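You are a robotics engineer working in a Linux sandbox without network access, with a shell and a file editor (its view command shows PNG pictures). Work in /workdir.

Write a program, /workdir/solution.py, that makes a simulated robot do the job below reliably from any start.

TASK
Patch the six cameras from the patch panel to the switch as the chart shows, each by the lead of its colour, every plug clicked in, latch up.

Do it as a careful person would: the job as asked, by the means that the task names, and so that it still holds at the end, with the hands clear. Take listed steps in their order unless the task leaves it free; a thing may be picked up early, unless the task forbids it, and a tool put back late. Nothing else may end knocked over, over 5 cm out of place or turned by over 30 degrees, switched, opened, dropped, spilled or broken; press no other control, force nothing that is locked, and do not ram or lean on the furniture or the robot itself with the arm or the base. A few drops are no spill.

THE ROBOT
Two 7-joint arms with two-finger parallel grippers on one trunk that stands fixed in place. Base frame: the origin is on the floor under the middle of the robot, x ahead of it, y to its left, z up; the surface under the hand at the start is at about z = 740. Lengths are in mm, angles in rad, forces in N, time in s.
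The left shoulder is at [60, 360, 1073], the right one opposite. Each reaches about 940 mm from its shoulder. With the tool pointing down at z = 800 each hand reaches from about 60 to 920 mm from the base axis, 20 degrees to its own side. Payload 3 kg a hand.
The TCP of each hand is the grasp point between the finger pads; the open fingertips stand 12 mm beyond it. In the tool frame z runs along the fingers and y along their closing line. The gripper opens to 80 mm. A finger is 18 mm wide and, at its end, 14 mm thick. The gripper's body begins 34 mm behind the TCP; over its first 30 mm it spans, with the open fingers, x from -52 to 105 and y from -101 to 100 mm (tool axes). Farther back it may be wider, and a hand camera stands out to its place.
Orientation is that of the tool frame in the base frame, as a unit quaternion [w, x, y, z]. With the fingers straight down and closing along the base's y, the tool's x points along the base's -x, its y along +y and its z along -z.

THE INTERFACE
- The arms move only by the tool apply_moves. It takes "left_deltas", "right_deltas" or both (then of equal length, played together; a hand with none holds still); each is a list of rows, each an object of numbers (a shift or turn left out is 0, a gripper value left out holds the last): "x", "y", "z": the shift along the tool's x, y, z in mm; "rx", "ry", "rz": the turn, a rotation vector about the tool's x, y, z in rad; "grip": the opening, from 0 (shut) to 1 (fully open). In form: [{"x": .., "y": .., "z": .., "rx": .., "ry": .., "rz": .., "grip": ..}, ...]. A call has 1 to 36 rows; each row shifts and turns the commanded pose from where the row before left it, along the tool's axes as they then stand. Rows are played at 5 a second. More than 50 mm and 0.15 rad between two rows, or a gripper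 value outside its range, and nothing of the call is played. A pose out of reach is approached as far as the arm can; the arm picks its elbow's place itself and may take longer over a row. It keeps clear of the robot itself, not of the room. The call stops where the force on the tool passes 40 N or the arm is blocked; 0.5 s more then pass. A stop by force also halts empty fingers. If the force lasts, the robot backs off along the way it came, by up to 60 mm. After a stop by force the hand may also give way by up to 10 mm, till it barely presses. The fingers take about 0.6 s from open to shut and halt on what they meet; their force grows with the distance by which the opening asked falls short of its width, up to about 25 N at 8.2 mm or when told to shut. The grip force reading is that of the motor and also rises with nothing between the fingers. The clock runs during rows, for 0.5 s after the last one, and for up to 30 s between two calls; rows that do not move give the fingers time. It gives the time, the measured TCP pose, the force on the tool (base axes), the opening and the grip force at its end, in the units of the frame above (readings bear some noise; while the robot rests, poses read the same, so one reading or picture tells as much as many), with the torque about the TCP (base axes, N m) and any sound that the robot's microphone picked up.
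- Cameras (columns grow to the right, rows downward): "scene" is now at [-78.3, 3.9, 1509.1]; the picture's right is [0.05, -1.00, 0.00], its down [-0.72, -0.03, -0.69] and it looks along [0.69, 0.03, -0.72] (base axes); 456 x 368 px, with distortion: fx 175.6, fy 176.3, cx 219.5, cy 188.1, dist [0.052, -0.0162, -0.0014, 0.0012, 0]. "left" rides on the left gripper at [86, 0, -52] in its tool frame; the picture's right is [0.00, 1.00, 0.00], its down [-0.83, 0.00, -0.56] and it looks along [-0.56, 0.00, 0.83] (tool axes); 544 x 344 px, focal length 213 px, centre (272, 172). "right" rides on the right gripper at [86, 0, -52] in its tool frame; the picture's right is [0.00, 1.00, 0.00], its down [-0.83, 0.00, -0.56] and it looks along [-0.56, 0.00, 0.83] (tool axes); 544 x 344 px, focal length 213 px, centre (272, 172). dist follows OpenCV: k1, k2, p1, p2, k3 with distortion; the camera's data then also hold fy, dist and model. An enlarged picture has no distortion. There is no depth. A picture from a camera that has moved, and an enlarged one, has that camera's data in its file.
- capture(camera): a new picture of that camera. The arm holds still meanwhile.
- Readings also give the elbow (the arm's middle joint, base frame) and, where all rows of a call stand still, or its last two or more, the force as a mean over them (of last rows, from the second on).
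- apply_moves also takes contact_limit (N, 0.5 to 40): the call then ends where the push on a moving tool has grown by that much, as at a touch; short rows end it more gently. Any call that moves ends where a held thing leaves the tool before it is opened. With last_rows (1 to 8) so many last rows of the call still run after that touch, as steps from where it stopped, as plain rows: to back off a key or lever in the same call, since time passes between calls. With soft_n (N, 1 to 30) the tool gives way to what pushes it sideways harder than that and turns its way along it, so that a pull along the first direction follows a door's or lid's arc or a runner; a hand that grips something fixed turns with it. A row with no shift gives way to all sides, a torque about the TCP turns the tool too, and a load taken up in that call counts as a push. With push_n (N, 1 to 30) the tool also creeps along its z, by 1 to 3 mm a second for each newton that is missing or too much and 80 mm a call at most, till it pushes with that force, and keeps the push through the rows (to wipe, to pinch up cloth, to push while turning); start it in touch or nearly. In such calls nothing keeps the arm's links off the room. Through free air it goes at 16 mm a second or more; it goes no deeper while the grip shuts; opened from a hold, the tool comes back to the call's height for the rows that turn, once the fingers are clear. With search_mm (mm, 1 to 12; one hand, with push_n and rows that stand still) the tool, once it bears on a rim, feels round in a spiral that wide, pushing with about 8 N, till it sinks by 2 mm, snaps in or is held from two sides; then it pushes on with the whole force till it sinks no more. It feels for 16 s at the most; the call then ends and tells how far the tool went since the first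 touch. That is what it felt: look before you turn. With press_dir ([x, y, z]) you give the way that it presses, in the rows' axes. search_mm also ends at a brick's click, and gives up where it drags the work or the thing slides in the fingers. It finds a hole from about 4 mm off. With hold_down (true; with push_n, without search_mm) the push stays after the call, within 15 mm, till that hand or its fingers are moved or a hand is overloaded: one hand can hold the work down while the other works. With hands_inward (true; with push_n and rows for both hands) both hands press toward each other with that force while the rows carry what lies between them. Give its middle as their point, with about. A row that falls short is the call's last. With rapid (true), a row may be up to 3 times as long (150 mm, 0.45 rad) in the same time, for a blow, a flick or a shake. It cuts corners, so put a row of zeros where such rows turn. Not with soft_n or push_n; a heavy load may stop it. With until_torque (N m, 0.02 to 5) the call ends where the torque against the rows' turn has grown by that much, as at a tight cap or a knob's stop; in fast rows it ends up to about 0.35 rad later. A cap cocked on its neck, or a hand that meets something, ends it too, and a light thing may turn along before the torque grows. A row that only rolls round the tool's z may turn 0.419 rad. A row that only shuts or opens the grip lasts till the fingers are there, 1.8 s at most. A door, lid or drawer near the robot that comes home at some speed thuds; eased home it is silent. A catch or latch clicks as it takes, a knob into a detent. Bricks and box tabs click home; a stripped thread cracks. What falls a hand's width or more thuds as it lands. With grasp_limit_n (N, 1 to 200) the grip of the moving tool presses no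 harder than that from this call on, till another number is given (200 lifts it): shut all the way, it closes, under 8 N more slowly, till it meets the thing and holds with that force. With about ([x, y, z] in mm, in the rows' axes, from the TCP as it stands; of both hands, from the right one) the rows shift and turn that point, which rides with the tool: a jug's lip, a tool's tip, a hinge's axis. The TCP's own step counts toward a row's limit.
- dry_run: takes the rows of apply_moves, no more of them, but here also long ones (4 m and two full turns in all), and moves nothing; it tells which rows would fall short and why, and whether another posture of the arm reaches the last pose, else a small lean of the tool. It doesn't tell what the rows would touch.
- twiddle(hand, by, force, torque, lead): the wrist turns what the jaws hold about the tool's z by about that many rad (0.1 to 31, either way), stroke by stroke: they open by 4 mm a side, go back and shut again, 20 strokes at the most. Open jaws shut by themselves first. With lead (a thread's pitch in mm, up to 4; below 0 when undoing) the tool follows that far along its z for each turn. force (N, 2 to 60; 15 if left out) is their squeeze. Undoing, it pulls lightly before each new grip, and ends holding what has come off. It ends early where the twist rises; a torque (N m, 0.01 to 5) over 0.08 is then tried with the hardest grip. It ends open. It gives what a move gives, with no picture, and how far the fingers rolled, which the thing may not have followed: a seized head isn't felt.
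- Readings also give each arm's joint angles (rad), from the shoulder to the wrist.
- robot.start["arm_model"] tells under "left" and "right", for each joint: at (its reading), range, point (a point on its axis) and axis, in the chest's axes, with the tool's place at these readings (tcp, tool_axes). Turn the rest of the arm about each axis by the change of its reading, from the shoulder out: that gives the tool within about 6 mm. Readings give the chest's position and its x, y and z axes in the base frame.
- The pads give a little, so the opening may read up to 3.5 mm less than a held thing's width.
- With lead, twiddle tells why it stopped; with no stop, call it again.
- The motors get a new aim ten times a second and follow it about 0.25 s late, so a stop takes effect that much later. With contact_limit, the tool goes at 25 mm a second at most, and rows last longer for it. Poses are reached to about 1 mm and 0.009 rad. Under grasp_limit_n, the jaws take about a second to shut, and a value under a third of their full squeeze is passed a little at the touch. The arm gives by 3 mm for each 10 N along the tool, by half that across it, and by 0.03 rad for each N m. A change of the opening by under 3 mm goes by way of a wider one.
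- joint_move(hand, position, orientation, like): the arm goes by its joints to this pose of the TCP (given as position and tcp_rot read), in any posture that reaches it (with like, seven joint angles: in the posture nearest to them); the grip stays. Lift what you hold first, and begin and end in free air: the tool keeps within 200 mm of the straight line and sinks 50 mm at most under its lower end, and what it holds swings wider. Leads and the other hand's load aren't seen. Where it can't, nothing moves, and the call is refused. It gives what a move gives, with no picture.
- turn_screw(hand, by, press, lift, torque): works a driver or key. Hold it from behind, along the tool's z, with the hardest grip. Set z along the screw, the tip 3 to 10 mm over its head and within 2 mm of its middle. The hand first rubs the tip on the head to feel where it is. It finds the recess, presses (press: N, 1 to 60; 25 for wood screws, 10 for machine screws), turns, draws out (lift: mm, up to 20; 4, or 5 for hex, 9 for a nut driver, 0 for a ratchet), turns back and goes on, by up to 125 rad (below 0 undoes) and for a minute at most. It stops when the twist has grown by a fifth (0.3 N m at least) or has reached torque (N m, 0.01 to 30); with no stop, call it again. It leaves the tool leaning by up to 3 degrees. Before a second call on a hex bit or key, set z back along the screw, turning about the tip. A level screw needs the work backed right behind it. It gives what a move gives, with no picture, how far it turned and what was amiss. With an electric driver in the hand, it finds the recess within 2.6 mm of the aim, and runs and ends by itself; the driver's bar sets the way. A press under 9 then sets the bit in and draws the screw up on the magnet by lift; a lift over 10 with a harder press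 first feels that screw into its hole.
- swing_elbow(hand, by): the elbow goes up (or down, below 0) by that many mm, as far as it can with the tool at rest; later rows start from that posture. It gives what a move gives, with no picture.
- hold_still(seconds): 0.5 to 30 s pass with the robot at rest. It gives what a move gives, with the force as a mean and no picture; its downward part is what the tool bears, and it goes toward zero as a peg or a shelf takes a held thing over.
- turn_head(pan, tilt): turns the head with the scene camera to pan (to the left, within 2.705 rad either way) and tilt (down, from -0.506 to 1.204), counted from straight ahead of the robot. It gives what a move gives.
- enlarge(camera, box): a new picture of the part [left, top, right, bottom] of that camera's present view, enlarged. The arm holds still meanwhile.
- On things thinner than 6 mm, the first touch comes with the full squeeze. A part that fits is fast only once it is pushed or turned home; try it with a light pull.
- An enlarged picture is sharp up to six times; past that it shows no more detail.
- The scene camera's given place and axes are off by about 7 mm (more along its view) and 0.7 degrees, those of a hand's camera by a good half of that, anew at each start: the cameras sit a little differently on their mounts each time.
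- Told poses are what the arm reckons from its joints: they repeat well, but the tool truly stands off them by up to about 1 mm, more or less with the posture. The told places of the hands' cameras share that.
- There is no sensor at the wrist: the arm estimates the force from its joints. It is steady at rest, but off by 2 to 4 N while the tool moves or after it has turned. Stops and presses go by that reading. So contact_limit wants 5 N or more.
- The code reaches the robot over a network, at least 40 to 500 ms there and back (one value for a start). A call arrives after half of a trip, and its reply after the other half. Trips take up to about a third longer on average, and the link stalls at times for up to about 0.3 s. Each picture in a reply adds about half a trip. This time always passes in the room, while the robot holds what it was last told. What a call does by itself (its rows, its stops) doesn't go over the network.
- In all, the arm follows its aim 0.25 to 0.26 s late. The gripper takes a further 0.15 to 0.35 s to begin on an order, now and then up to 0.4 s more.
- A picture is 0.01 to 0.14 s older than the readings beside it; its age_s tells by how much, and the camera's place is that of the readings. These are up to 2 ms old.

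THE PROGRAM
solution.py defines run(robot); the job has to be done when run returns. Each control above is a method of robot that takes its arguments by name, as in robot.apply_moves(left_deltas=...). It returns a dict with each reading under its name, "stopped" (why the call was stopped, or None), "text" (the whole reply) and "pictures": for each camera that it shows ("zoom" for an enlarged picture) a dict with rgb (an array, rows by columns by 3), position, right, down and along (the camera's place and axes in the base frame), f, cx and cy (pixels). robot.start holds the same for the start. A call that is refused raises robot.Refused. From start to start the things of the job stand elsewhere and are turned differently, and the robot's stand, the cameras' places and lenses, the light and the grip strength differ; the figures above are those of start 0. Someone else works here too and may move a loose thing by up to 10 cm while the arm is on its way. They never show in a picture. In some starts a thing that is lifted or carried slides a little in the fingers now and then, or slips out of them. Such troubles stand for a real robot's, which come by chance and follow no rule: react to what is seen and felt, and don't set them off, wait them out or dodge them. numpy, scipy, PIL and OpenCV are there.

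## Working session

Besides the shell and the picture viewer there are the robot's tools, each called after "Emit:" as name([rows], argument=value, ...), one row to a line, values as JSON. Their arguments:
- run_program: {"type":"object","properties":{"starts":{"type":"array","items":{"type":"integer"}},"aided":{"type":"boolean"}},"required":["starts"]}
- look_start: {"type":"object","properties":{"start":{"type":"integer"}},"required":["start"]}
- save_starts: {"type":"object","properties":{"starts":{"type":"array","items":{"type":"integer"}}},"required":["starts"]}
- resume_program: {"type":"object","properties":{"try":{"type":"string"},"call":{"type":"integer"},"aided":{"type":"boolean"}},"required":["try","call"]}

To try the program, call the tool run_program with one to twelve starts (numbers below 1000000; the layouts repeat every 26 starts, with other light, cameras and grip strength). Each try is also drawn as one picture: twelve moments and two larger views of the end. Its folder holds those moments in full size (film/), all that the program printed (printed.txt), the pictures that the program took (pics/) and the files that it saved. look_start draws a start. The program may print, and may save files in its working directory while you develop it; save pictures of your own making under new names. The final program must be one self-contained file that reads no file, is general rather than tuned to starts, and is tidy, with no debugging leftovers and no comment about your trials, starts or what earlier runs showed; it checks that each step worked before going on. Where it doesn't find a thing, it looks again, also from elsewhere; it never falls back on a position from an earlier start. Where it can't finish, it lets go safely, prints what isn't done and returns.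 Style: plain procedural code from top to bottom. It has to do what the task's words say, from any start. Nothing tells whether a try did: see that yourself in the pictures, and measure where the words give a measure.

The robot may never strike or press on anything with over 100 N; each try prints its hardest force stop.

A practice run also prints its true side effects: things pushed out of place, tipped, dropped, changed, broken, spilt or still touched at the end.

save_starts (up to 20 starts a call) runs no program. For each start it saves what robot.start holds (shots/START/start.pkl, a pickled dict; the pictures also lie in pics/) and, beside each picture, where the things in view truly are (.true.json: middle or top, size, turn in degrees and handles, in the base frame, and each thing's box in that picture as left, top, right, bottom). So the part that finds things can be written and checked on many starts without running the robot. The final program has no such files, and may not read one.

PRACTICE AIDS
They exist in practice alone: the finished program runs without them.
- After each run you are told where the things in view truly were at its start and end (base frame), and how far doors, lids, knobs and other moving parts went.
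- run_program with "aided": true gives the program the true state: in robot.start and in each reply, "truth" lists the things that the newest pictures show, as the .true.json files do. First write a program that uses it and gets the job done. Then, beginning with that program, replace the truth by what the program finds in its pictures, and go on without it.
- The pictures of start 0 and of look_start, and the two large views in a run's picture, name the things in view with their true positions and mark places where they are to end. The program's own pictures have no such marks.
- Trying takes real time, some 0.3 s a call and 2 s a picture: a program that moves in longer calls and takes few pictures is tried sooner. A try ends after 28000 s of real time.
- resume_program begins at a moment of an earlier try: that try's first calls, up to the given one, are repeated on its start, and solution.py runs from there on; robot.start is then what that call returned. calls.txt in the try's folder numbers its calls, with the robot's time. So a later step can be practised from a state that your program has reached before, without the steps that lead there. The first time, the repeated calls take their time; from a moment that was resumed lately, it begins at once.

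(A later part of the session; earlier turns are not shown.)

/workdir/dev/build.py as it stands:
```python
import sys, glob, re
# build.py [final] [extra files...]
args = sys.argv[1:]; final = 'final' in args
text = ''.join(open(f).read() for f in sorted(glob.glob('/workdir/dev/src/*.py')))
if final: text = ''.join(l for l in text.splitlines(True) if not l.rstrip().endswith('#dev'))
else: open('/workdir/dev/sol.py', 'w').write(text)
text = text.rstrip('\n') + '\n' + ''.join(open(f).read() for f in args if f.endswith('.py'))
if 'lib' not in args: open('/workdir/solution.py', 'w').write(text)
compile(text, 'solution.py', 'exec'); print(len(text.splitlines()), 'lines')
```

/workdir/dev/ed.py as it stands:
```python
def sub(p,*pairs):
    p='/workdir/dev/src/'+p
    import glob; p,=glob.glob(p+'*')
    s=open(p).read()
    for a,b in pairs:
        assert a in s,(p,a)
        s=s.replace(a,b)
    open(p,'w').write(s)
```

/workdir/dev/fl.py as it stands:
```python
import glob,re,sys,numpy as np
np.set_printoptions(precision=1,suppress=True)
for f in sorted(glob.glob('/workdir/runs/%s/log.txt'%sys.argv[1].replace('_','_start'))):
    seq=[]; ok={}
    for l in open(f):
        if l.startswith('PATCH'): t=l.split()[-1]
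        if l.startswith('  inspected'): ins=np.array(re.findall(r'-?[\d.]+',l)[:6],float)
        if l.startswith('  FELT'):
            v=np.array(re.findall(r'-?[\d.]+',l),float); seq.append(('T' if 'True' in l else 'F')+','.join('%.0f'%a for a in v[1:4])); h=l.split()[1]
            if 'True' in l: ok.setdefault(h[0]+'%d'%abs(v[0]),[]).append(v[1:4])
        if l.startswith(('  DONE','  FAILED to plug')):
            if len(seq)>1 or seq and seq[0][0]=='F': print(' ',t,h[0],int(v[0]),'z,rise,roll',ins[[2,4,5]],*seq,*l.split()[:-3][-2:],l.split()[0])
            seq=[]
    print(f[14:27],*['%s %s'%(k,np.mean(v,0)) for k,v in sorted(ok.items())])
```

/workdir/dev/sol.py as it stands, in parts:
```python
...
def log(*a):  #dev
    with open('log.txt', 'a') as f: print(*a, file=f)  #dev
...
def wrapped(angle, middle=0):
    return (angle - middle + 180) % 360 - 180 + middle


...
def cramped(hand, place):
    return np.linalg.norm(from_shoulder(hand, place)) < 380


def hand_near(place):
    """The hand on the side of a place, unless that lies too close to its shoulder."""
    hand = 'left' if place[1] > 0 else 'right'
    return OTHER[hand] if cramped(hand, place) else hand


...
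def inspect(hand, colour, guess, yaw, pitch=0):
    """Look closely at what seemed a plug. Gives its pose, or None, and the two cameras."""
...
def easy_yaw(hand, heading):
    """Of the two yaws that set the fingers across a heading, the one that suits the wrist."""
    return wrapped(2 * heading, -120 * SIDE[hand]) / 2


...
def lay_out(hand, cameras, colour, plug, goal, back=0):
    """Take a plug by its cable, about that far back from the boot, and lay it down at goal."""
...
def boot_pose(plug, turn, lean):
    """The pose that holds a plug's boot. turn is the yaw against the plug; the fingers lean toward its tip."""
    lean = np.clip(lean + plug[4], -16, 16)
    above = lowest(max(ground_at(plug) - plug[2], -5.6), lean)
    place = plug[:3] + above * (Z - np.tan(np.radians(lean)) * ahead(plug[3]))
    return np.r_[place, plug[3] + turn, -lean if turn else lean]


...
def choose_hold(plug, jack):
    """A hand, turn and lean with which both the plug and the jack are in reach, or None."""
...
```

```bash
cd /workdir/dev; python3 story.py '046*' | cut -c1-700; n=$(grep -n "passed its limit" ../runs/046_start452/log.txt | head -1 | cut -d: -f1); sed -n "$((n-12)),$((n+7))p" ../runs/046_start452/log.txt | sed 's/ el \[.*\] q \[[^]]*\]//' | cut -c1-300
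```

```text
046_start442 ste ste sor sor sre sre spu spu swh swh spi spi | pi4,8@481 | pi8@532 | re2,6@580 | re2@621 LAY | re2@666 SLIP | wh3,11@714 | wh11@756 | or0,7@802 | or0@846 LAY | or0@892 | te5,12@944 | te5@992 | pu1,9@1045 | pu9@1088 | CHECK@1137 | END@1221

046_start443 FOLLOW[-0.2, 0.1, 0.0, -0.2, 0.84] ste ste sor sor sre sre spu spu swh swh fit40 spi spi | pi4,8@469 | pi8@519 | re2,6@561 | re2@600 LAY | re2@644 | wh3,11@695 | wh11@736 | or0,7@780 | or0@824 LAY | or0@867 | te5,12@920 | te5@965 | pu1,9@1009 | pu9@1051 | CHECK@1096 | END@1177

046_start444 ste ste sor sor sor sre sre spu spu swh swh spi spi | pi4,8@527 | pi8@582 | re2,6@628 | re2@671 LAY | re2@718 | wh3,11@771 | wh11@815 | or0,7@864 | or0@907 LAY | or0@954 | te5,12@1006 | te5@1054 | pu1,9@1104 | pu9@1147 | CHECK@1198 | END@1288

046_start445 ste ste sor sor sre sre spu spu swh swh spi spi | pi4,8@534 | pi8@592 | re2,6@653 | re2@703 LAY | re2@756 | wh3,11@810 | wh11@858 | or0,7@913 x CAUGHT | or0@967 LAY | or0@1017 x | te5,12@1076 | te5@1130 | pu1,9@1186 SLIP | pu9@1232 | CHECK@1285 | END@1381

046_start446 ste ste sor sor sor sre sre spu spu swh OOR NOCABLE OOR OOR swh swh spi spi | pi4,8@568 | pi8@620 | re2,6@666 | re2@708 LAY | re2@755 | wh3,11@805 | wh11@849 | or0,7@898 | or0@945 LAY | or0@992 | te5,12@1040 | te5@1089 | pu1,9@1138 | pu9@1181 | CHECK@1229 | END@1316

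046_start447 ste ste sor sor sre sre spu spu swh swh spi spi | pi4,8@468 | pi8@523 SLIP NOPLUG(0.0) jack8(2,0.00) | pi8@573 | re2,6@621 | re2@670 LAY | re2@722 | wh3,11@782 | wh11@825 | or0,7@874 | or0@916 LAY | or0@965 | te5,12@1016 | te5@1065 | pu1,9@1114 | pu9@1157 | CHECK@1208 | END@1297

046_start448 ste ste sor sor sor sre sre spu spu swh swh spi spi | pi4,8@544 | pi8@598 | re2,6@646 | re2@692 LAY | re2@740 x NOPLUG(12.2) | re2@839 x | wh3,11@902 | wh11@948 | or0,7@999 | or0@1044 LAY | or0@1092 | te5,12@1146 | te5@1201 | pu1,9@1251 | pu9@1299 | CHECK@1352 | END@1445

046_start449 ste ste sor sor sre sre spu spu swh swh spi spi | pi4,8@458 | pi8@508 | re2,6@553 | re2@592 LAY | re2@639 | wh3,11@687 | wh11@730 | or0,7@774 | or0@812 LAY | or0@856 | te5,12@902 | te5@948 | pu1,9@996 | pu9@1037 | CHECK@1082 | END@1163

046_start450 ste ste sor sor sre sre spu spu swh swh spi spi | pi4,8@421 | pi8@468 | re2,6@511 | re2@554 LAY | re2@599 | wh3,11@645 | wh11@684 | or0,7@727 | or0@766 LAY | or0@808 | te5,12@854 SLIP | te5@899 | pu1,9@943 SLIP | pu9@982 | CHECK@1025 | END@1101

046_start451 ste ste sor sor sre sre spu spu swh swh spi spi | pi4,8@558 | pi8@616 | re2,6@676 | re2@725 LAY | re2@780 | wh3,11@836 | wh11@885 | or0,7@936 | or0@985 LAY | or0@1036 | te5,12@1091 | te5@1146 | pu1,9@1202 | pu9@1251 | CHECK@1307 | END@1408

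046_start452 ste ste sor sor sor sre sre spu spu swh swh spi spi | pi4,8@484 | pi8@532 | re2,6@577 | re2@618 LAY | re2@664 | wh3,11@714 NOTAKE | wh3,11@736 | wh11@776 | or0,7@819 | or0@860 LAY | or0@903 FORCE | te5,12@951 NOTAKE | te5,12@978 | te5@1018 | pu1,9@1074 | pu9@1115 | CHECK@1162 | END@1242

046_start453 ste ste sor sor sor sre sre spu spu swh swh spi spi | pi4,8@598 | pi8@660 | re2,6@714 | re2@764 LAY | re2@816 | wh3,11@872 | wh11@926 | or0,7@979 | or0@1028 LAY | or0@1080 | te5,12@1136 | te5@1196 | pu1,9@1252 | pu9@1304 | CHECK@1359 | END@1463

    right t 914.1 aim [-200. -400.  250.   -0.    5.] err [-0.8 -0.3  0.6 -0.3  0.2] F [-0.7, -0.8, 0.6] w 70.0 
  hold ('left', -180, 8) jack 0
    left t 917.4 aim [-419.8  -22.7  125.   -30.     0. ] err [-0.2 -0.2 -1.1 -0.1 -0.1] F [0.3, -0.3, 0.2] w 70.0 
    left t 919.0 aim [-384.8   37.9  125.   -30.     0. ] err [ 0.4  0.3 -0.5 -0.1 -0.1] F [0.2, -0.3, -0.3] w 70.0 
   kept k071_inspect_orange
  inspected orange [-412.2   15.2   -2.6  144.8   -1.5    0. ] fit 0.83 guess [-415.3   15.1  150. ] 
  gold 8 white 50 
  crowding 0.00
    left t 922.6 aim [-411.3   14.7  100.   -35.2   -6.5] err [-0.1 -0.1 -0.4  0.2  0. ] F [-0.9, -0.1, -0.6] w 22.1 
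   glance right 0.90 2 0
    left t 924.1 aim [-411.3   14.7   27.7  -35.2   -6.5] err [-0.2 -0.2 -0.2  0.3  0. ] F [-1.2, -0.7, -0.8] w 22.1 
    left t 926.1 aim [-411.4   14.8    5.7  -35.2   -6.5] err [ 0.7 -0.5  0.4 -0.2  0.1] F [0.7, -0.9, 0.4] w 22.1 
    left t 927.3 aim [-411.1   14.6    5.9  -35.3   -6.4] err [ 0.5 -0.3 -0.5 -0.3 -0. ] F [0.3, 0.2, 2.4] w 18.4 ['stopped in row 1 (left hand): the force on the tool passed its limit at 40 N (the readings are from after the stop); the commanded pose is now the measured one']
    left t 928.5 aim [-410.6   14.3    5.4  -35.6   -6.5] err [ 0.   0.   0.1 -0.   0.1] F [1.0, -0.9, 1.2] w 12.4 
    left t 934.7 aim [ -41.8  192.   100.  -180.    -7.9] err [-0.4  1.1 -0.1  0.3 -0.2] F [-1.6, -1.8, 0.5] w 12.4 
   glance right 0.89 2 0
    left t 936.8 aim [ -41.8  192.    46.1 -180.    -7.9] err [-0.2  0.3 -0.1  0.3 -0.2] F [-0.9, -2.2, 1.2] w 12.4 
    left t 938.2 aim [ -32.8  192.    46.  -180.    -7.9] err [-0.4 -0.2 -0.2 -0.2  0.2] F [-1.0, 0.6, -1.5] w 12.4 
    left t 942.4 aim [ -33.   191.9   45.9 -180.1   -7.8] err [19.4 -0.4  0.6 -0.2  0.3] F [-1.1, 0.4, 0.0] w 12.4 ['the left tool went since the first touch: [0.8, -0.1, 0.7]', 'heard: snap', 'stopped in row 1 (left hand): it sank and bears again, or is held from two sides; the commanded pose is no
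    left t 944.1 aim [ -18.6  191.6   46.5 -180.3   -7.6] err [ 5. -0. -0. -0. -0.] F [0.5, -0.1, 0.0] w 12.4 ["stopped in row 5 (left hand): the force on the tool changed by as much as was asked; the commanded pose now lies on the row's line, as far along as the tool got"]
```

```bash
cd /workdir/dev; f() { n=$(grep -n "$2" ../runs/046_start$1/log.txt | sed -n "${5:-1}p" | cut -d: -f1); sed -n "$((n-$3)),$((n+$4))p" ../runs/046_start$1/log.txt | sed 's/ el \[[^]]*\]//; s/; the commanded.*//' | cut -c1-330; echo; }; f 446 "FAILED cable" 16 8; f 445 CAUGHT 16 4; f 452 "FAILED" 5 1 1;  f 452 "FAILED" 5 1 2; python3 fl.py '046*'
```

```text
  seen white 0.56 [-125   54  -90] 0.47 [-166   60  -90] 0.38 [-126  238   90] 0.36 [-128  212   90]
    left t 387.6 aim [-200.  400.  250.    0.    5.] err [-0.9 -0.1  0.2  0.1  0.1] F [1.7, -1.6, -3.7] w 70.1 q [-0.3 -0.   0.3  2.3  0.   0.8 -0. ] 
    right t 391.3 aim [-250.    0.  300.   90.  -22.] err [ 0.4  0.2 -0.1 -0.2  0.1] F [3.0, 1.4, 0.9] w 70.1 q [ 0.2  0.3  0.6  1.7 -0.4  1.4 -0.7] 
   glance left 0.92 -1 -1
   kept k030_survey
  seen white 0.64 [-124   54  -90] 0.57 [-167   60   90] 0.38 [-126  238   90] 0.36 [-128  212   90]
SPREAD white t 391.3
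    right t 396.1 aim [-200. -400.  250.    0.    5.] err [ 0.3  0.2  0.  -0.3 -0.2] F [0.5, 0.5, -0.1] w 70.1 q [-0.3  0.   0.1  2.2  0.   0.8 -0.2] 
    left t 399.9 aim [-202.6   45.9  125.   -90.    -0. ] err [-0.1  0.3 -0.5 -0.  -0.1] F [1.3, -2.0, -1.3] w 70.1 q [ 0.   0.6  0.6  1.9 -0.4  0.8 -0.7] 
    left t 401.8 aim [-132.7   45.9  125.   -90.    -0. ] err [-0.1  0.3 -0.4 -0.  -0.1] F [1.0, -1.4, -2.3] w 70.1 q [ 0.1  0.7  0.5  1.6 -0.4  0.9 -0.8] 
   kept k031_inspect_white
  inspected white [-169.2   54.9    4.2 -449.3    0.     0. ] fit 0.58 guess [-167.7   60.8 -270. ] 
  cable 8 [0 1 2 3 4 5 6] [-169.3   86.9    5.8 -452.3]
    left t 409.4 aim [-169.3   86.9  100.    87.7   -0. ] err [-0.7 -1.2  1.2 -0.1 -0.1] F [1.1, -0.1, -1.9] w 13.4 q [-0.4  1.   1.1  1.8 -1.1  1.1 -3.6] 
   glance right 0.88 0 1
    left t 411.8 aim [-169.3   86.9   34.8   87.7   -0. ] err [ 0.6 -0.  63.6 -5.1  0. ] F [1.4, -1.2, -2.9] w 13.4 q [-0.6  1.4  1.4  1.8 -1.5  1.4 -3.6] ['left hand out of reach, approached as far as the arm can: row 1 (row 1: joint 7 at its end (1 is at the shoulder); short by 1.0 mm and 0.14 rad)']
  FAILED cable 13.4
    left t 413.3 aim [-168.7   86.8   98.4   82.6   -0. ] err [-0.1 -0.1  0.   0.   0. ] F [1.4, -1.2, -2.7] w 25.6 q [-0.6  1.4  1.4  1.8 -1.5  1.4 -3.6] 
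    left t 415.1 aim [-168.7   86.8  116.4   82.6   -0. ] err [-0.1  0.2  0.5  0.   0. ] F [1.3, 0.7, 0.4] w 25.6 q [-0.6  1.4  1.5  1.8 -1.5  1.5 -3.6] 
    left t 416.4 aim [-168.8   86.9  116.6   82.6   -0. ] err [-0.1  0.   0.2  0.   0. ] F [1.3, 0.6, 0.6] w 70.4 q [-0.6  1.4  1.5  1.8 -1.5  1.5 -3.6] 
    left t 417.3 aim [-250.    0.  300.  -90.  -22.] err [  81.6   87.5 -183.1  172.5   21.7] F [0.5, -0.1, 0.7] w 70.4 q [-0.6  1.6  1.6  1.8 -1.6  1.6 -3.6] ['left hand out of reach, approached as far as the arm can: row 1 (row 1: joint 7 at its end (1 is at the shoulder); short by 9.0 mm and 0.122 rad)']
    left t 418.3 aim [-200.  400.  250.    0.    5.] err [  31.4 -312.6 -132.9   82.3   -5.3] F [0.0, -0.3, 0.4] w 70.4 q [-0.6  1.6  1.6  1.8 -1.6  1.6 -3.6] ['left hand out of reach, approached as far as the arm can: row 1 (row 1: joint 7 at its end (1 is at the shoulder); short by 28.0 mm and 0.122 rad)']
  unwound left 424.1 [-0.103, -0.01, 0.086, 2.307, 0.005, 0.756, -0.003] []
    left t 427.8 aim [-250.    -0.1  300.   -90.   -22. ] err [-0.1 -0.4 -1.  -0.1 -0.3] F [-0.7, 2.7, 0.3] w 70.4 q [ 0.5  0.4  0.3  1.5 -0.4  1.5 -0.6] 
   glance right 0.90 0 1

    right t 933.1 aim [-287.9 -111.     5.6  134.8    2. ] err [ 0.4  0.2 -0.2  0.  -0.2] F [0.7, 0.3, 0.6] w 22.0 q [ 0.1  0.4  0.1  2.6 -0.2  0.2 -1.9] 
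    right t 934.7 aim [-287.8 -110.9    5.5  134.8    1.9] err [ 0.1  0.1 -0.1  0.  -0.1] F [0.4, 1.0, 0.5] w 12.6 q [ 0.1  0.4  0.1  2.6 -0.2  0.2 -1.9] 
    right t 940.9 aim [-40.9 -24.  100.    0.    7.9] err [-0.6 -0.4 -0.3  0.2  0.1] F [-0.1, -1.9, 0.8] w 12.6 q [ 0.5  0.7 -0.2  1.8  0.1  0.6  0.3] 
   glance left 0.90 0 0
    right t 943.6 aim [-40.9 -24.   45.2  -0.    7.9] err [-0.2 -0.4 -0.  -0.3 -0.1] F [-0.7, -0.5, 0.8] w 12.6 q [ 0.5  0.8 -0.2  1.8  0.1  0.5  0.3] 
    right t 945.2 aim [-31.9 -24.   45.3  -0.    7.9] err [-0.3  0.3 -0.  -0.3 -0.1] F [-0.8, 0.0, -1.7] w 12.6 q [ 0.5  0.8 -0.2  1.7  0.1  0.5  0.3] 
    right t 951.4 aim [-32.  -23.8  45.3  -0.1   7.8] err [18.9  0.1 -1.4 -0.2 -1.2] F [-2.3, -1.0, -0.7] w 12.6 q [ 0.4  0.8 -0.2  1.6  0.1  0.6  0.3] ['the right tool went since the first touch: [12.9, -0.2, -1.4]', 'stopped in row 1 (right hand): it sank and bears again, or is held from two sides
    right t 953.8 aim [-18.1 -23.7  43.8  -0.3   6.7] err [ 4.  -0.1 -0.2 -0.   0. ] F [1.5, -0.7, 1.3] w 12.6 q [ 0.4  0.8 -0.2  1.6  0.1  0.6  0.3] ["stopped in row 8 (right hand): the force on the tool changed by as much as was asked
  FELT right yaw 0 click False off [ 1.8  0.3 -1.4 -0.3 -1.2] pulled 1.0 w 12.6
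    right t 955.1 aim [-13.1 -23.7  43.8  -0.3   6.7] err [-0.7 -0.1 -0.2 -0.   0. ] F [-2.3, 0.3, 2.0] w 12.6 q [ 0.4  0.8 -0.2  1.6  0.1  0.6  0.3] 
  DONE width 12.6 12.6 at jack True
    right t 956.6 aim [-13.4 -23.8  43.8  -0.3   6.7] err [-0.4 -0.3  0.1  0.1  0.1] F [1.2, 0.9, 0.7] w 13.3 q [ 0.4  0.8 -0.2  1.6  0.1  0.6  0.3] 
    right t 958.3 aim [-13.8 -24.1  64.   -0.2   6.8] err [ -0.3   0.  -17.8   0.    0. ] F [-2.4, -1.5, -0.7] w 13.3 q [ 0.4  0.8 -0.2  1.6  0.1  0.6  0.3] ['heard: snap', "stopped in row 4 (right hand): the force on the tool changed by as much as was asked
    right t 960.0 aim [-13.8 -24.   64.   -0.2   6.8] err [  0.5   0.1 -14.8   0.    0.1] F [-4.0, -1.1, 1.8] w 13.3 q [ 0.4  0.8 -0.2  1.6  0.1  0.6  0.3] ["stopped in row 4 (right hand): the force on the tool changed by as much as was asked
    right t 961.7 aim [-13.8 -24.   64.   -0.2   6.8] err [  0.7  -0.2 -11.9   0.    0. ] F [-1.8, -1.9, -0.8] w 13.3 q [ 0.4  0.8 -0.2  1.6  0.1  0.6  0.3] ["stopped in row 4 (right hand): the force on the tool changed by as much as was asked
    right t 963.5 aim [-13.8 -24.   64.   -0.2   6.8] err [ 1.1  0.6 -1.  -0.1  0.3] F [-1.4, -1.0, 1.2] w 9.0 q [ 0.4  0.8 -0.2  1.6  0.1  0.6  0.3] ['stopped in row 4 (right hand): the held thing left the tool
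  CAUGHT
    right t 965.1 aim [-12.7 -23.4  63.   -0.3   7.1] err [-0.1  0.2  0.4  0.1 -0.1] F [-1.3, 0.2, 0.8] w 70.2 q [ 0.4  0.8 -0.2  1.6  0.1  0.6  0.3] 
    right t 966.6 aim [-12.8 -23.2 100.   -0.2   7. ] err [ 0.   0.1 -1.1  0.  -0. ] F [-0.4, 0.0, 1.2] w 70.2 q [ 0.5  0.7 -0.2  1.6  0.1  0.7  0.3] 
PATCH orange [0] t 966.6
   kept k061_state

  crowding 0.00
    left t 726.5 aim [-293.   125.7  100.  -140.     2.1] err [ 0.2 -0.6  0.7 -0.1  0.1] F [1.6, 1.1, 0.1] w 22.0 q [ 0.3  0.4  0.4  2.3 -0.2  0.6 -1.6] 
   glance right 0.89 1 0
    left t 728.0 aim [-293.   125.7   27.1 -140.     2.1] err [ 0.3 -0.5 -0.  -0.1  0. ] F [0.6, 0.1, 0.0] w 22.0 q [ 0.3  0.5  0.3  2.2 -0.3  0.4 -1.6] 
    left t 730.3 aim [-293.   125.7    5.1 -140.     2.1] err [ 0.8  0.1  4.7 -0.1  0.1] F [0.1, 0.4, -0.3] w 22.0 q [ 0.4  0.6  0.3  2.2 -0.4  0.4 -1.5] ["stopped in row 7 (left hand): the force on the tool changed by as much as was asked
  FAILED to take; width 22.0
    left t 731.3 aim [-292.2  125.8    9.8 -140.1    2.2] err [-1.1  0.2  0.6 -0.  -0. ] F [0.6, 0.1, -0.3] w 25.9 q [ 0.4  0.6  0.3  2.2 -0.4  0.4 -1.5] 

  crowding 0.00
    right t 968.8 aim [-389.9 -159.3  100.   148.5   12.5] err [ 0.1 -0.7 -0.5  0.1  0.2] F [-0.3, 1.5, 2.2] w 22.0 q [ 0.5 -0.1 -0.2  2.9  0.3  0.5 -2.5] 
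   glance left 0.89 0 1
    right t 970.3 aim [-389.8 -159.4   28.5  148.5   12.5] err [-0.2 -0.4 -0.2  0.1  0.3] F [0.1, 1.8, 1.5] w 22.0 q [ 0.5  0.2 -0.2  2.8  0.7  0.3 -2.9] 
    right t 972.5 aim [-389.8 -159.3    6.5  148.5   12.5] err [ 0.6 -0.5  3.9 -0.3 -0.1] F [1.1, 0.1, 0.7] w 22.0 q [ 0.5  0.3 -0.1  2.8  0.8  0.3 -3. ] ["stopped in row 7 (right hand): the force on the tool changed by as much as was asked
  FAILED to take; width 22.0
    right t 973.7 aim [-389.2 -159.8   10.3  148.2   12.4] err [0.1 0.  0.  0.  0. ] F [1.3, -0.2, -0.5] w 25.9 q [ 0.5  0.3 -0.1  2.8  0.8  0.3 -3. ] 

046_start442/ l0 [0.3 0.2 0. ] l180 [ 0.7  0.  -0.4] r0 [-0.6 -0.8  0.7] r180 [-0.1 -0.4 -0.2]
046_start443/ l0 [3.1 0.1 0.1] l180 [ 2.7  0.1 -0.8] r0 [-1.6  0.2  0.2] r180 [ 1.5  0.2 -0. ]
046_start444/ l0 [-0.7  0.4  0.6] l180 [-0.8  0.5 -0.6] r0 [ 0.9 -0.1 -0. ] r180 [-0.7 -0.2 -0.3]
  913.2 r 0 z,rise,roll [-1.9 -6.   0. ] F2,0,-1 12.6 12.6 DONE
  1017.0 l -180 z,rise,roll [-2.6 -1.5  0. ] F1,0,-1 12.6 12.6 DONE
046_start445/ l0 [-0.   0.6  0.8] l180 [-0.7  0.5  0.2] r0 [ 0.4 -0.2 -0.5] r180 [-0.7 -0.1 -1.1]
046_start446/ l0 [ 1.9 -0.3 -0.3] l180 [ 2.3 -0.2 -0.1] r0 [-0.1 -0.1 -0.4] r180 [ 2.2  0.  -0.7]
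046_start447/ l0 [-0.7 -0.5  0.6] l180 [ 1.3 -0.4 -0.7] r0 [ 2.5 -0.2  0.7] r180 [ 0.1 -0.4 -1.1]
  740.0 l -180 z,rise,roll [-3.8 -1.7  0. ] F-1,0,-5 12.5 12.2 FAILED
  839.1 l -180 z,rise,roll [-2.2 -2.   0. ] F3,-0,-2 12.5 12.5 DONE
046_start448/ l0 [ 1.8 -0.1 -0.4] l180 [ 1.9 -0.1 -0.2] r0 [ 0.2  0.  -0.3] r180 [ 1.8  0.  -0.7]
046_start449/ l0 [2.2 0.4 0.1] l180 [ 0.4  0.4 -0.9] r0 [-1.8 -0.  -0.1] r180 [-0.1 -0.2 -0.6]
046_start450/ l0 [ 2.1 -0.2  0.2] l180 [ 1.2  0.  -0.8] r0 [-0.   0.4  0.2] r180 [ 1.5  0.5 -0.2]
046_start451/ l0 [1.7 0.5 0.1] l180 [-0.3  0.2 -0.3] r0 [-1.4 -0.6 -0.1] r180 [ 0.7  0.1 -0.3]
046_start452/ l0 [ 2.5 -0.2 -0.5] l180 [ 1.5 -0.4 -0.5] r0 [ 0.2 -0.1 -0.2] r180 [ 1.1 -0.1 -0.5]
046_start453/ l0 [1.2 0.1 0.5] l180 [ 1.3  0.3 -0.3] r0 [-1.5 -0.4 -0.1] r180 [ 0.4 -0.2 -0.6]
```

```bash
cd /workdir/dev; sed -n '/^def patch(/,$p' src/80_plugging.py | head -28; sed -n '/^def draw_out/,/^def spread/p' src/75_laying.py
```

```text
def patch(colour):
    """Work on a lead till it sits in both of its jacks, or the tries run out."""
    jacks, mistakes, misses, backs = state['chart'][colour], [], 0, itertools.cycle((0, 0, 80, 0, 40))
    for _ in range(20):
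        if state['reading']['t'] > 3000: return  #dev
        empty = [jack for jack in jacks if jack not in state['seated']]
        if empty: log('PATCH', colour, empty, 't', state['reading']['t']); keep('state', {k: v for k, v in state.items() if k not in ('robot', 'overview')})  #dev
        guesses = loose_plugs(colour, len(empty), mistakes) if empty else []
        if not guesses:
            return
        guess, (jack, side) = guesses[-1], next_jack(colour, empty)
        guess[3] = wrapped(guess[3], -80 * side)   # so that it turns to the cabinet away from the rest of its lead
        hold = choose_hold(guess, jack)
        log('  hold', hold, 'jack', jack)  #dev
        hand = hold[0] if hold else hand_near(guess)
        view = boot_pose(guess, hold[1], hold[2] * cramped(hand, guess))[3:] if hold else [easy_yaw(hand, guess[3])]
        plug, cameras = inspect(hand, colour, guess, *view)
        at_ease, obstacles = STRETCHED * [1, side, 1, side, 1, 1], set(COLOURS) - {colour}
        if plug is None:
            pulled = len(empty) == 1 and pull_free(colour, sum(jacks) - jack, at_ease)
            mistakes = [] if pulled else mistakes + [guess]
            continue
        mistakes, rolled = [], rolled_over(cameras, plug)
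        log('  crowding %.2f' % crowding(cameras, colour, plug, BOOT_OPENING))  #dev
        awkward = rolled or abs(plug[4]) > 18 or crowding(cameras, colour, plug, BOOT_OPENING) > .035
        if len(empty) == 2:
            at_ease = np.r_[LOOPS_X - 50 if rolled else plug[0], plug[1:3], side * min(side * plug[3], -115), 0, 0]
            obstacles.add(colour)
def draw_out(colour, goals):
    """Lay a lead's plugs at their goals, the outer one first, till both are seen to lie that far out."""
    mistakes = []
    for back in (0, 0, 0, 40, 80):
        guesses = loose_plugs(colour, 2, mistakes)
        behind = [(guess, goal) for guess, goal in zip(guesses, goals) if guess[0] > goal[0] + 27]
        if not behind:
            return
        log('SPREAD', colour, 't', state['reading']['t'])  #dev
        guess, goal = behind[0]
        hand, guess[3] = hand_near(goal), wrapped(guess[3], goal[3])
        plug, cameras = inspect(hand, colour, guess, easy_yaw(hand, guess[3]))
        if plug is None:
            mistakes.append(guess)
        else:
            lay_out(hand, cameras, colour, plug, goal, back)


def spread(hand):
```

```bash
cd /workdir/dev; grep -n "size_up" src/*.py; python3 - <<'E'
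from ed import sub
sub('80',('''        guess[3] = wrapped(guess[3], -80 * side)   # so that it turns to the cabinet away from the rest of its lead
        hold = choose_hold(guess, jack)
        log('  hold', hold, 'jack', jack)  #dev
        hand = hold[0] if hold else hand_near(guess)
        view = boot_pose(guess, hold[1], hold[2] * cramped(hand, guess))[3:] if hold else [easy_yaw(hand, guess[3])]
        plug, cameras = inspect(hand, colour, guess, *view)
''','''        hand, hold, plug, cameras = size_up(colour, guess, jack, side)
'''),
('''def patch(colour):''','''def size_up(colour, guess, jack, side):
    """Choose a hand and hold for a plug and look at it closely; once more if it proves to lie the other way round."""
    for _ in range(2):
        guess[3] = wrapped(guess[3], -80 * side)   # so that it turns to the cabinet away from the rest of its lead
        hold = choose_hold(guess, jack)
        log('  hold', hold, 'jack', jack)  #dev
        hand = hold[0] if hold else hand_near(guess)
        view = boot_pose(guess, hold[1], hold[2] * cramped(hand, guess))[3:] if hold else [easy_yaw(hand, guess[3])]
        plug, cameras = inspect(hand, colour, guess, *view)
        if plug is None or abs(plug[3] - guess[3]) < 90:
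            break
        guess = plug
    return hand, hold, plug, cameras


def patch(colour):'''))
sub('75',('''        hand, guess[3] = hand_near(goal), wrapped(guess[3], goal[3])
''','''        hand = hand_near(goal)
'''),('''        else:
            lay_out(hand, cameras, colour, plug, goal, back)
''','''        else:
            plug[3] = wrapped(plug[3], goal[3])
            lay_out(hand, cameras, colour, plug, goal, back)
'''))
E
cat inj3.py; cat > inj4.py <<'E'


_loose, _rng = loose_plugs, np.random.default_rng(int(os.getcwd().split('start')[-1]))
def loose_plugs(*a):
    found = _loose(*a)
    if _rng.random() < .25:
        log('  REVERSED')
        for p in found: p[3] = wrapped(p[3] + 180)
    return found
E
python3 build.py inj4.py
```

```text
# dev: drop the plug at a random point of some carries
import sys
_rng = np.random.default_rng(int(os.getcwd().split('start')[-1]))
_drops = {'plug_in': set(_rng.choice(15, 2, replace=False)), 'lay_out': set()}
_count, _move = {'plug_in': -1, 'lay_out': -1}, move
def move(hand, *stops, **options):
    who = sys._getframe(1).f_code.co_name
    if who in _count:
        _count[who] += 1
        if _count[who] in _drops[who]:
            share = _rng.random()
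            part = stops[1][0] + share * (stops[-1][0] - stops[1][0])
            log('  INJECT%d' % (10 * share))
            _move(hand, *stops[:1 + (who == 'plug_in')], (part, 25)); grip(hand, 40); grip(hand, 40)
            nudge(hand, 15 * Z, 10); grip(hand, 0)
            return False
    return _move(hand, *stops, **options)
_fails, _misses, _n, _feel, _take = set(_rng.choice(15, 2, replace=False)), set(_rng.choice(6, 1)), [-1, -1], feel_into, take_plug
def feel_into(*a):
    _n[0] += 1
    return log('  INJECTSLIDE') if _n[0] in _fails else _feel(*a)
def take_plug(*a):
    _n[1] += 1
    return log('  INJECTMISS') if _n[1] in _misses else _take(*a)
1333 lines
```

```bash
cd /workdir/dev; python3 build.py inj3.py inj4.py; grep -c size_up /workdir/solution.py
```

```text
1359 lines
2
```

Emit:
run_program(starts=[454,455,456,457,458,459])

```text
start 454: the program ran to its end; ended at 1916 s after 891 calls; force stops 0; side effects: none; picture: runs/047_start454/film.png
truly, at the start (base frame, mm): orange patch lead middle [609.0, -213.0, 751.0]; first orange patch plug middle [590.0, -71.0, 753.0], turned -1.0 degrees; second orange patch plug middle [632.0, -72.0, 753.0], turned -1.0 degrees; purple patch lead middle [544.0, 175.0, 751.0]; first purple patch plug middle [521.0, 33.0, 753.0], turned 179.0 degrees; second purple patch plug middle [563.0, 33.0, 753.0], turned 179.0 degrees; red patch lead middle [679.0, -214.0, 751.0]; first red patch plug middle [660.0, -72.0, 753.0], turned -1.0 degrees; second red patch plug middle [702.0, -73.0, 753.0], turned -1.0 degrees; white patch lead middle [615.0, 174.0, 751.0]; first white patch plug middle [591.0, 32.0, 753.0], turned 179.0 degrees; second white patch plug middle [633.0, 32.0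, 753.0], turned 179.0 degrees; pink patch lead middle [685.0, 173.0, 751.0]; first pink patch plug middle [661.0, 31.0, 753.0], turned 179.0 degrees; second pink patch plug middle [703.0, 31.0, 753.0], turned 179.0 degrees; teal patch lead middle [539.0, -212.0, 751.0]
truly, at the end (base frame, mm): orange patch lead middle [619.0, 58.0, 770.0]; first orange patch plug middle [752.0, 170.0, 786.0], turned -91.0 degrees; second orange patch plug middle [749.0, -46.0, 786.0], turned -91.0 degrees; purple patch lead middle [621.0, 31.0, 775.0]; first purple patch plug middle [748.0, -102.0, 786.0], turned -91.0 degrees; second purple patch plug middle [751.0, 142.0, 786.0], turned -91.0 degrees; red patch lead middle [612.0, 48.0, 767.0]; first red patch plug middle [751.0, 114.0, 786.0], turned -91.0 degrees; second red patch plug middle [749.0, -18.0, 786.0], turned -91.0 degrees; white patch lead middle [621.0, -34.0, 770.0]; first white patch plug middle [747.0, -158.0, 786.0], turned -91.0 degrees; second white patch plug middle [751.0, 86.0, 786.0], turned -91.0 degrees; pink patch lead middle [612.0, 1.0, 766.0]; first pink patch plug middle [748.0, -74.0, 786.0], turned -91.0 degrees; second pink patch plug middle [750.0, 58.0, 786.0], turned -91.0 degrees; teal patch lead middle [617.0, -83.0, 769.0]
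All six leads are patched; every plug is fast and shows in its jack.

start 455: the program ran to its end; ended at 1694 s after 886 calls; force stops 0; side effects: none; picture: runs/047_start455/film.png
truly, at the start (base frame, mm): orange patch lead middle [644.0, -270.0, 751.0]; first orange patch plug middle [622.0, -129.0, 753.0], turned 1.0 degrees; second orange patch plug middle [664.0, -129.0, 753.0], turned 1.0 degrees; purple patch lead middle [570.0, 115.0, 751.0]; first purple patch plug middle [550.0, -26.0, 753.0], turned -179.0 degrees; second purple patch plug middle [592.0, -26.0, 753.0], turned -179.0 degrees; red patch lead middle [714.0, -270.0, 751.0]; first red patch plug middle [692.0, -128.0, 753.0], turned 1.0 degrees; second red patch plug middle [734.0, -128.0, 753.0], turned 1.0 degrees; white patch lead middle [640.0, 116.0, 751.0]; first white patch plug middle [620.0, -26.0, 753.0], turned -179.0 degrees; second white patch plug middle [662.0, -25.0, 753.0], turned -179.0 degrees; pink patch lead middle [710.0, 117.0, 751.0]; first pink patch plug middle [690.0, -25.0, 753.0], turned -179.0 degrees; second pink patch plug middle [732.0, -24.0, 753.0], turned -179.0 degrees; teal patch lead middle [574.0, -271.0, 751.0]
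truly, at the end (base frame, mm): orange patch lead middle [646.0, 3.0, 770.0]; first orange patch plug middle [777.0, 116.0, 786.0], turned -89.0 degrees; second orange patch plug middle [779.0, -100.0, 786.0], turned -89.0 degrees; purple patch lead middle [650.0, -31.0, 774.0]; first purple patch plug middle [780.0, -156.0, 786.0], turned -89.0 degrees; second purple patch plug middle [777.0, 88.0, 786.0], turned -89.0 degrees; red patch lead middle [641.0, -11.0, 766.0]; first red patch plug middle [778.0, 60.0, 786.0], turned -89.0 degrees; second red patch plug middle [779.0, -72.0, 786.0], turned -89.0 degrees; white patch lead middle [651.0, -91.0, 770.0]; first white patch plug middle [780.0, -212.0, 786.0], turned -89.0 degrees; second white patch plug middle [778.0, 32.0, 786.0], turned -89.0 degrees; pink patch lead middle [641.0, -56.0, 766.0]; first pink patch plug middle [780.0, -128.0, 786.0], turned -89.0 degrees; second pink patch plug middle [778.0, 4.0, 786.0], turned -89.0 degrees; teal patch lead middle [649.0, -139.0, 769.0]
All six leads are patched; every plug is fast and shows in its jack.

start 456: the program ran to its end; ended at 1892 s after 882 calls; force stops 0; side effects: none; picture: runs/047_start456/film.png
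truly, at the start (base frame, mm): orange patch lead middle [601.0, -264.0, 751.0]; first orange patch plug middle [584.0, -121.0, 753.0], turned -2.0 degrees; second orange patch plug middle [626.0, -123.0, 753.0], turned -2.0 degrees; purple patch lead middle [543.0, 125.0, 751.0]; first purple patch plug middle [518.0, -16.0, 753.0], turned 178.0 degrees; second purple patch plug middle [560.0, -17.0, 753.0], turned 178.0 degrees; red patch lead middle [671.0, -266.0, 751.0]; first red patch plug middle [654.0, -124.0, 753.0], turned -2.0 degrees; second red patch plug middle [696.0, -125.0, 753.0], turned -2.0 degrees; white patch lead middle [613.0, 123.0, 751.0]; first white patch plug middle [588.0, -18.0, 753.0], turned 178.0 degrees; second white patch plug middle [630.0, -20.0, 753.0], turned 178.0 degrees; pink patch lead middle [684.0, 120.0, 751.0]; first pink patch plug middle [658.0, -20.0, 753.0], turned 178.0 degrees; second pink patch plug middle [700.0, -22.0, 753.0], turned 178.0 degrees; teal patch lead middle [531.0, -261.0, 751.0]
truly, at the end (base frame, mm): orange patch lead middle [615.0, 10.0, 770.0]; first orange patch plug middle [751.0, 117.0, 786.0], turned -92.0 degrees; second orange patch plug middle [743.0, -99.0, 786.0], turned -92.0 degrees; purple patch lead middle [617.0, -23.0, 773.0]; first purple patch plug middle [742.0, -155.0, 786.0], turned -92.0 degrees; second purple patch plug middle [750.0, 89.0, 786.0], turned -92.0 degrees; red patch lead middle [609.0, -2.0, 766.0]; first red patch plug middle [749.0, 61.0, 786.0], turned -92.0 degrees; second red patch plug middle [744.0, -71.0, 786.0], turned -92.0 degrees; white patch lead middle [616.0, -84.0, 769.0]; first white patch plug middle [740.0, -211.0, 786.0],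 turned -92.0 degrees; second white patch plug middle [748.0, 33.0, 786.0], turned -92.0 degrees; pink patch lead middle [608.0, -49.0, 766.0]; first pink patch plug middle [742.0, -127.0, 786.0], turned -92.0 degrees; second pink patch plug middle [747.0, 5.0, 786.0], turned -92.0 degrees; teal patch lead middle [611.0, -133.0, 769.0]
All six leads are patched; every plug is fast and shows in its jack.

start 457: the program ran to its end; ended at 1635 s after 876 calls; force stops 0; side effects: none; picture: runs/047_start457/film.png
truly, at the start (base frame, mm): orange patch lead middle [601.0, -322.0, 751.0]; first orange patch plug middle [577.0, -181.0, 753.0], turned 1.0 degrees; second orange patch plug middle [619.0, -180.0, 753.0], turned 1.0 degrees; purple patch lead middle [523.0, 63.0, 751.0]; first purple patch plug middle [505.0, -79.0, 753.0], turned -179.0 degrees; second purple patch plug middle [547.0, -78.0, 753.0], turned -179.0 degrees; red patch lead middle [671.0, -321.0, 751.0]; first red patch plug middle [647.0, -180.0, 753.0], turned 1.0 degrees; second red patch plug middle [689.0, -179.0, 753.0], turned 1.0 degrees; white patch lead middle [593.0, 64.0, 751.0]; first white patch plug middle [575.0, -78.0, 753.0], turned -179.0 degrees; second white patch plug middle [617.0, -77.0, 753.0], turned -179.0 degrees; pink patch lead middle [663.0, 66.0, 751.0]; first pink patch plug middle [645.0, -76.0, 753.0], turned -179.0 degrees; second pink patch plug middle [687.0, -75.0, 753.0], turned -179.0 degrees; teal patch lead middle [531.0, -324.0, 751.0]
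truly, at the end (base frame, mm): orange patch lead middle [602.0, -51.0, 769.0]; first orange patch plug middle [730.0, 66.0, 786.0], turned -89.0 degrees; second orange patch plug middle [734.0, -150.0, 786.0], turned -89.0 degrees; purple patch lead middle [604.0, -78.0, 774.0]; first purple patch plug middle [735.0, -206.0, 786.0], turned -89.0 degrees; second purple patch plug middle [730.0, 38.0, 786.0], turned -89.0 degrees; red patch lead middle [595.0, -62.0, 767.0]; first red patch plug middle [731.0, 10.0, 786.0], turned -89.0 degrees; second red patch plug middle [734.0, -122.0, 786.0], turned -89.0 degrees; white patch lead middle [606.0, -141.0, 770.0]; first white patch plug middle [736.0, -262.0, 786.0], turned -89.0 degrees; second white patch plug middle [731.0, -18.0, 786.0], turned -89.0 degrees; pink patch lead middle [596.0, -108.0, 766.0]; first pink patch plug middle [735.0, -178.0, 786.0], turned -89.0 degrees; second pink patch plug middle [732.0, -46.0, 786.0], turned -89.0 degrees; teal patch lead middle [604.0, -189.0, 769.0]
All six leads are patched; every plug is fast and shows in its jack.

start 458: the program ran to its end; ended at 1545 s after 888 calls; force stops 0; side effects: none; picture: runs/047_start458/film.png
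truly, at the start (base frame, mm): orange patch lead middle [638.0, -170.0, 751.0]; first orange patch plug middle [620.0, -28.0, 753.0], turned -1.0 degrees; second orange patch plug middle [662.0, -29.0, 753.0], turned -1.0 degrees; purple patch lead middle [576.0, 218.0, 751.0]; first purple patch plug middle [552.0, 77.0, 753.0], turned 179.0 degrees; second purple patch plug middle [594.0, 76.0, 753.0], turned 179.0 degrees; red patch lead middle [708.0, -171.0, 751.0]; first red patch plug middle [690.0, -29.0, 753.0], turned -1.0 degrees; second red patch plug middle [732.0, -30.0, 753.0], turned -1.0 degrees; white patch lead middle [646.0, 216.0, 751.0]; first white patch plug middle [622.0, 75.0, 753.0], turned 179.0 degrees; second white patch plug middle [664.0, 75.0, 753.0], turned 179.0 degrees; pink patch lead middle [716.0, 215.0, 751.0]; first pink patch plug middle [692.0, 74.0, 753.0], turned 179.0 degrees; second pink patch plug middle [734.0, 73.0, 753.0], turned 179.0 degrees; teal patch lead middle [568.0, -168.0, 751.0]
truly, at the end (base frame, mm): orange patch lead middle [650.0, 105.0, 772.0]; first orange patch plug middle [783.0, 212.0, 786.0], turned -91.0 degrees; second orange patch plug middle [779.0, -4.0, 786.0], turned -91.0 degrees; purple patch lead middle [652.0, 71.0, 774.0]; first purple patch plug middle [778.0, -59.0, 786.0], turned -91.0 degrees; second purple patch plug middle [782.0, 184.0, 786.0], turned -91.0 degrees; red patch lead middle [643.0, 90.0, 766.0]; first red patch plug middle [782.0, 156.0, 786.0], turned -91.0 degrees; second red patch plug middle [779.0, 24.0, 786.0], turned -91.0 degrees; white patch lead middle [651.0, 9.0, 770.0]; first white patch plug middle [777.0, -115.0, 786.0], turned -91.0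 degrees; second white patch plug middle [781.0, 128.0, 786.0], turned -91.0 degrees; pink patch lead middle [642.0, 44.0, 766.0]; first pink patch plug middle [778.0, -31.0, 786.0], turned -91.0 degrees; second pink patch plug middle [781.0, 100.0, 786.0], turned -91.0 degrees; teal patch lead middle [647.0, -36.0, 770.0]
All six leads are patched; every plug is fast and shows in its jack.

start 459: the program ran to its end; ended at 2051 s after 1000 calls; force stops 0; side effects: none; picture: runs/047_start459/film.png
truly, at the start (base frame, mm): orange patch lead middle [616.0, -226.0, 751.0]; first orange patch plug middle [593.0, -85.0, 753.0], turned 1.0 degrees; second orange patch plug middle [635.0, -85.0, 753.0], turned 1.0 degrees; purple patch lead middle [540.0, 159.0, 751.0]; first purple patch plug middle [521.0, 17.0, 753.0], turned -179.0 degrees; second purple patch plug middle [563.0, 18.0, 753.0], turned -179.0 degrees; red patch lead middle [686.0, -225.0, 751.0]; first red patch plug middle [663.0, -84.0, 753.0], turned 1.0 degrees; second red patch plug middle [705.0, -84.0, 753.0], turned 1.0 degrees; white patch lead middle [610.0, 160.0, 751.0]; first white patch plug middle [591.0, 18.0, 753.0], turned -179.0 degrees; second white patch plug middle [633.0, 19.0, 753.0], turned -179.0 degrees; pink patch lead middle [680.0, 161.0, 751.0]; first pink patch plug middle [661.0, 19.0, 753.0], turned -179.0 degrees; second pink patch plug middle [703.0, 20.0, 753.0], turned -179.0 degrees; teal patch lead middle [546.0, -228.0, 751.0]
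truly, at the end (base frame, mm): orange patch lead middle [618.0, 49.0, 771.0]; first orange patch plug middle [748.0, 161.0, 786.0], turned -89.0 degrees; second orange patch plug middle [751.0, -55.0, 786.0], turned -89.0 degrees; purple patch lead middle [621.0, 10.0, 774.0]; first purple patch plug middle [751.0, -111.0, 786.0], turned -89.0 degrees; second purple patch plug middle [748.0, 133.0, 786.0], turned -89.0 degrees; red patch lead middle [612.0, 35.0, 767.0]; first red patch plug middle [749.0, 105.0, 786.0], turned -89.0 degrees; second red patch plug middle [750.0, -27.0, 786.0], turned -89.0 degrees; white patch lead middle [622.0, -47.0, 770.0]; first white patch plug middle [752.0, -167.0, 786.0], turned -89.0 degrees; second white patch plug middle [749.0, 77.0, 786.0], turned -89.0 degrees; pink patch lead middle [613.0, -13.0, 766.0]; first pink patch plug middle [751.0, -83.0, 786.0], turned -89.0 degrees; second pink patch plug middle [749.0, 49.0, 786.0], turned -89.0 degrees; teal patch lead middle [620.0, -89.0, 770.0]
All six leads are patched; every plug is fast and shows in its jack.
```

```bash
cd /workdir/dev; python3 story.py '047*' | cut -c1-900; python3 build.py final; cp /workdir/solution.py final_048.py; awk 'length>120{print FILENAME": "FNR": "length}' /workdir/solution.py; grep -nE "open\(|truth|[^.]log\(|keep\(|#dev|INJECT|pickle" /workdir/solution.py; tail -22 /workdir/solution.py
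```

```text
047_start454 ste ste sor sor sre sre spu spu swh swh spi spi | pi4,8@581 | pi8@641 INJECTMISS | pi8@660 INJECT3 NOPLUG(0.0) jack8(2,0.00) | pi8@745 | re2,6@804 x | re2@870 LAY | re2@932 | wh3,11@992 INJECT4 NOPLUG(0.0) jack3(2,0.06) | wh3,11@1066 LAY | wh3,11@1113 | wh11@1163 | or0,7@1220 INJECTSLIDE NOPLUG(12.5) | or0,7@1288 LAY | or0,7@1350 | or0@1403 INJECTSLIDE NOPLUG(12.5) | or0@1477 | te5,12@1548 | te5@1626 | pu1,9@1692 | pu9@1743 | CHECK@1806 | END@1915

047_start455 ste ste sor sor sre sre spu spu swh swh spi spi | pi4,8@523 | pi8@583 | re2,6@635 | re2@680 LAY | re2@732 INJECTMISS | re2@750 | wh3,11@808 | wh11@856 | or0,7@905 INJECT7 NOPLUG(0.0) jack7(2,0.06) | or0,7@979 LAY | or0,7@1024 | or0@1071 LAY | or0@1121 | te5,12@1173 | te5@1226 INJECT3 NOPLUG(0.0) jack5(-14,0.00) | te5@1296 LAY | te5@1352 | pu1,9@1409 | pu9@1455 INJECTSLIDE NOPLUG(12.4) | pu9@1533 | CHECK@1600 | END@1694

047_start456 ste ste sor sor sre sre spu spu swh swh spi spi | pi4,8@575 INJECTSLIDE NOPLUG(12.4) | pi4,8@642 | pi8@720 | re2,6@777 | re2@829 LAY | re2@882 INJECTMISS | re2@909 INJECT6 NOPLUG(0.0) jack2(2,0.00) | re2@982 x | wh3,11@1056 | wh11@1107 INJECT4 NOPLUG(0.0) jack11(2,0.08) | wh11@1180 LAY | wh11@1244 INJECTSLIDE NOPLUG(12.4) | wh11@1324 | or0,7@1388 | or0@1439 LAY | or0@1493 | te5,12@1552 | te5@1610 | pu1,9@1673 | pu9@1727 | CHECK@1784 | END@1892

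047_start457 ste ste sor sor sre sre spu spu swh swh spi spi | pi4,8@504 | pi8@554 | re2,6@602 INJECTMISS | re2,6@612 | re2@658 LAY | re2@710 INJECT5 NOPLUG(0.0) jack2(2,0.00) | re2@772 | wh3,11@837 INJECT7 NOPLUG(0.0) jack3(2,0.08) | wh3,11@895 NOHOLD LAY | wh3,11@958 LAY | wh3,11@1001 | wh11@1047 | or0,7@1109 | or0@1156 LAY | or0@1215 SLIP | te5,12@1269 | te5@1319 | pu1,9@1374 | pu9@1419 INJECTSLIDE NOPLUG(12.8) | pu9@1487 | CHECK@1544 | END@1634

047_start458 ste ste sor sor sre sre spu spu swh swh spi spi | pi4,8@442 | pi8@488 | re2,6@540 | re2@593 LAY | re2@636 INJECTMISS | re2@657 INJECT6 NOPLUG(0.0) jack2(2,0.00) | re2@715 | wh3,11@772 INJECTSLIDE NOPLUG(12.7) | wh3,11@823 | wh11@873 | or0,7@922 x NOPLUG(12.3) | or0,7@994 INJECT0 NOPLUG(0.0) jack7(2,0.02) | or0,7@1062 | or0@1102 LAY | or0@1146 | te5,12@1195 INJECTSLIDE NOPLUG(12.7) | te5,12@1265 | te5@1320 | pu1,9@1370 | pu9@1411 | CHECK@1464 | END@1545

047_start459 ste ste sor sor sor sre sre spu spu swh swh spi spi | pi4,8@572 | pi8@629 | re2,6@690 | re2@736 LAY | re2@790 INJECTMISS | re2@809 | wh3,11@867 | wh11@917 INJECT2 NOPLUG(0.0) jack11(2,0.08) | wh11@984 LAY | wh11@1043 INJECTSLIDE NOPLUG(12.6) | wh11@1129 | or0,7@1192 | or0@1251 LAY | or0@1301 | te5,12@1357 INJECTSLIDE NOPLUG(12.6) | te5,12@1443 | te5@1516 | pu1,9@1571 INJECT9 NOPLUG(0.0) jack1(2,0.00) | pu1,9@1627 NOHOLD x x x x NOPLUG(12.6) | pu1,9@1742 NOHOLD LAY | pu1,9@1807 LAY | pu1,9@1846 | pu9@1896 | CHECK@1950 | END@2051

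1273 lines
    if not not_done(chart):
        print('All six leads are patched; every plug is fast and shows in its jack.')


def run(robot):
    state.update(robot=robot, reading=robot.start, chart=None, grey={}, seated=set(), clicks=0, alarms=[],
                 mount={hand: np.zeros(6) for hand in SIDE},
                 frame={hand: np.array([760., 0, 748, 0]) for hand in SIDE},
                 owner=dict.fromkeys(COLOURS, 'left'), lies_at=dict.fromkeys(COLOURS, 0))
    state['aim'] = {hand: told(hand) for hand in SIDE}
    try:
        state['chart'] = get_ready()
        if state['chart']:
            patch_all(state['chart'])
    except robot.Refused as refusal:
        print('The robot refused a call:', refusal)
        for hand in SIDE:
            if 1.5 < width_of(hand) < 13.4:
                put_down(hand, pose_of(hand))
    for hand in SIDE:
        park(hand)
    report(state['chart'])
```

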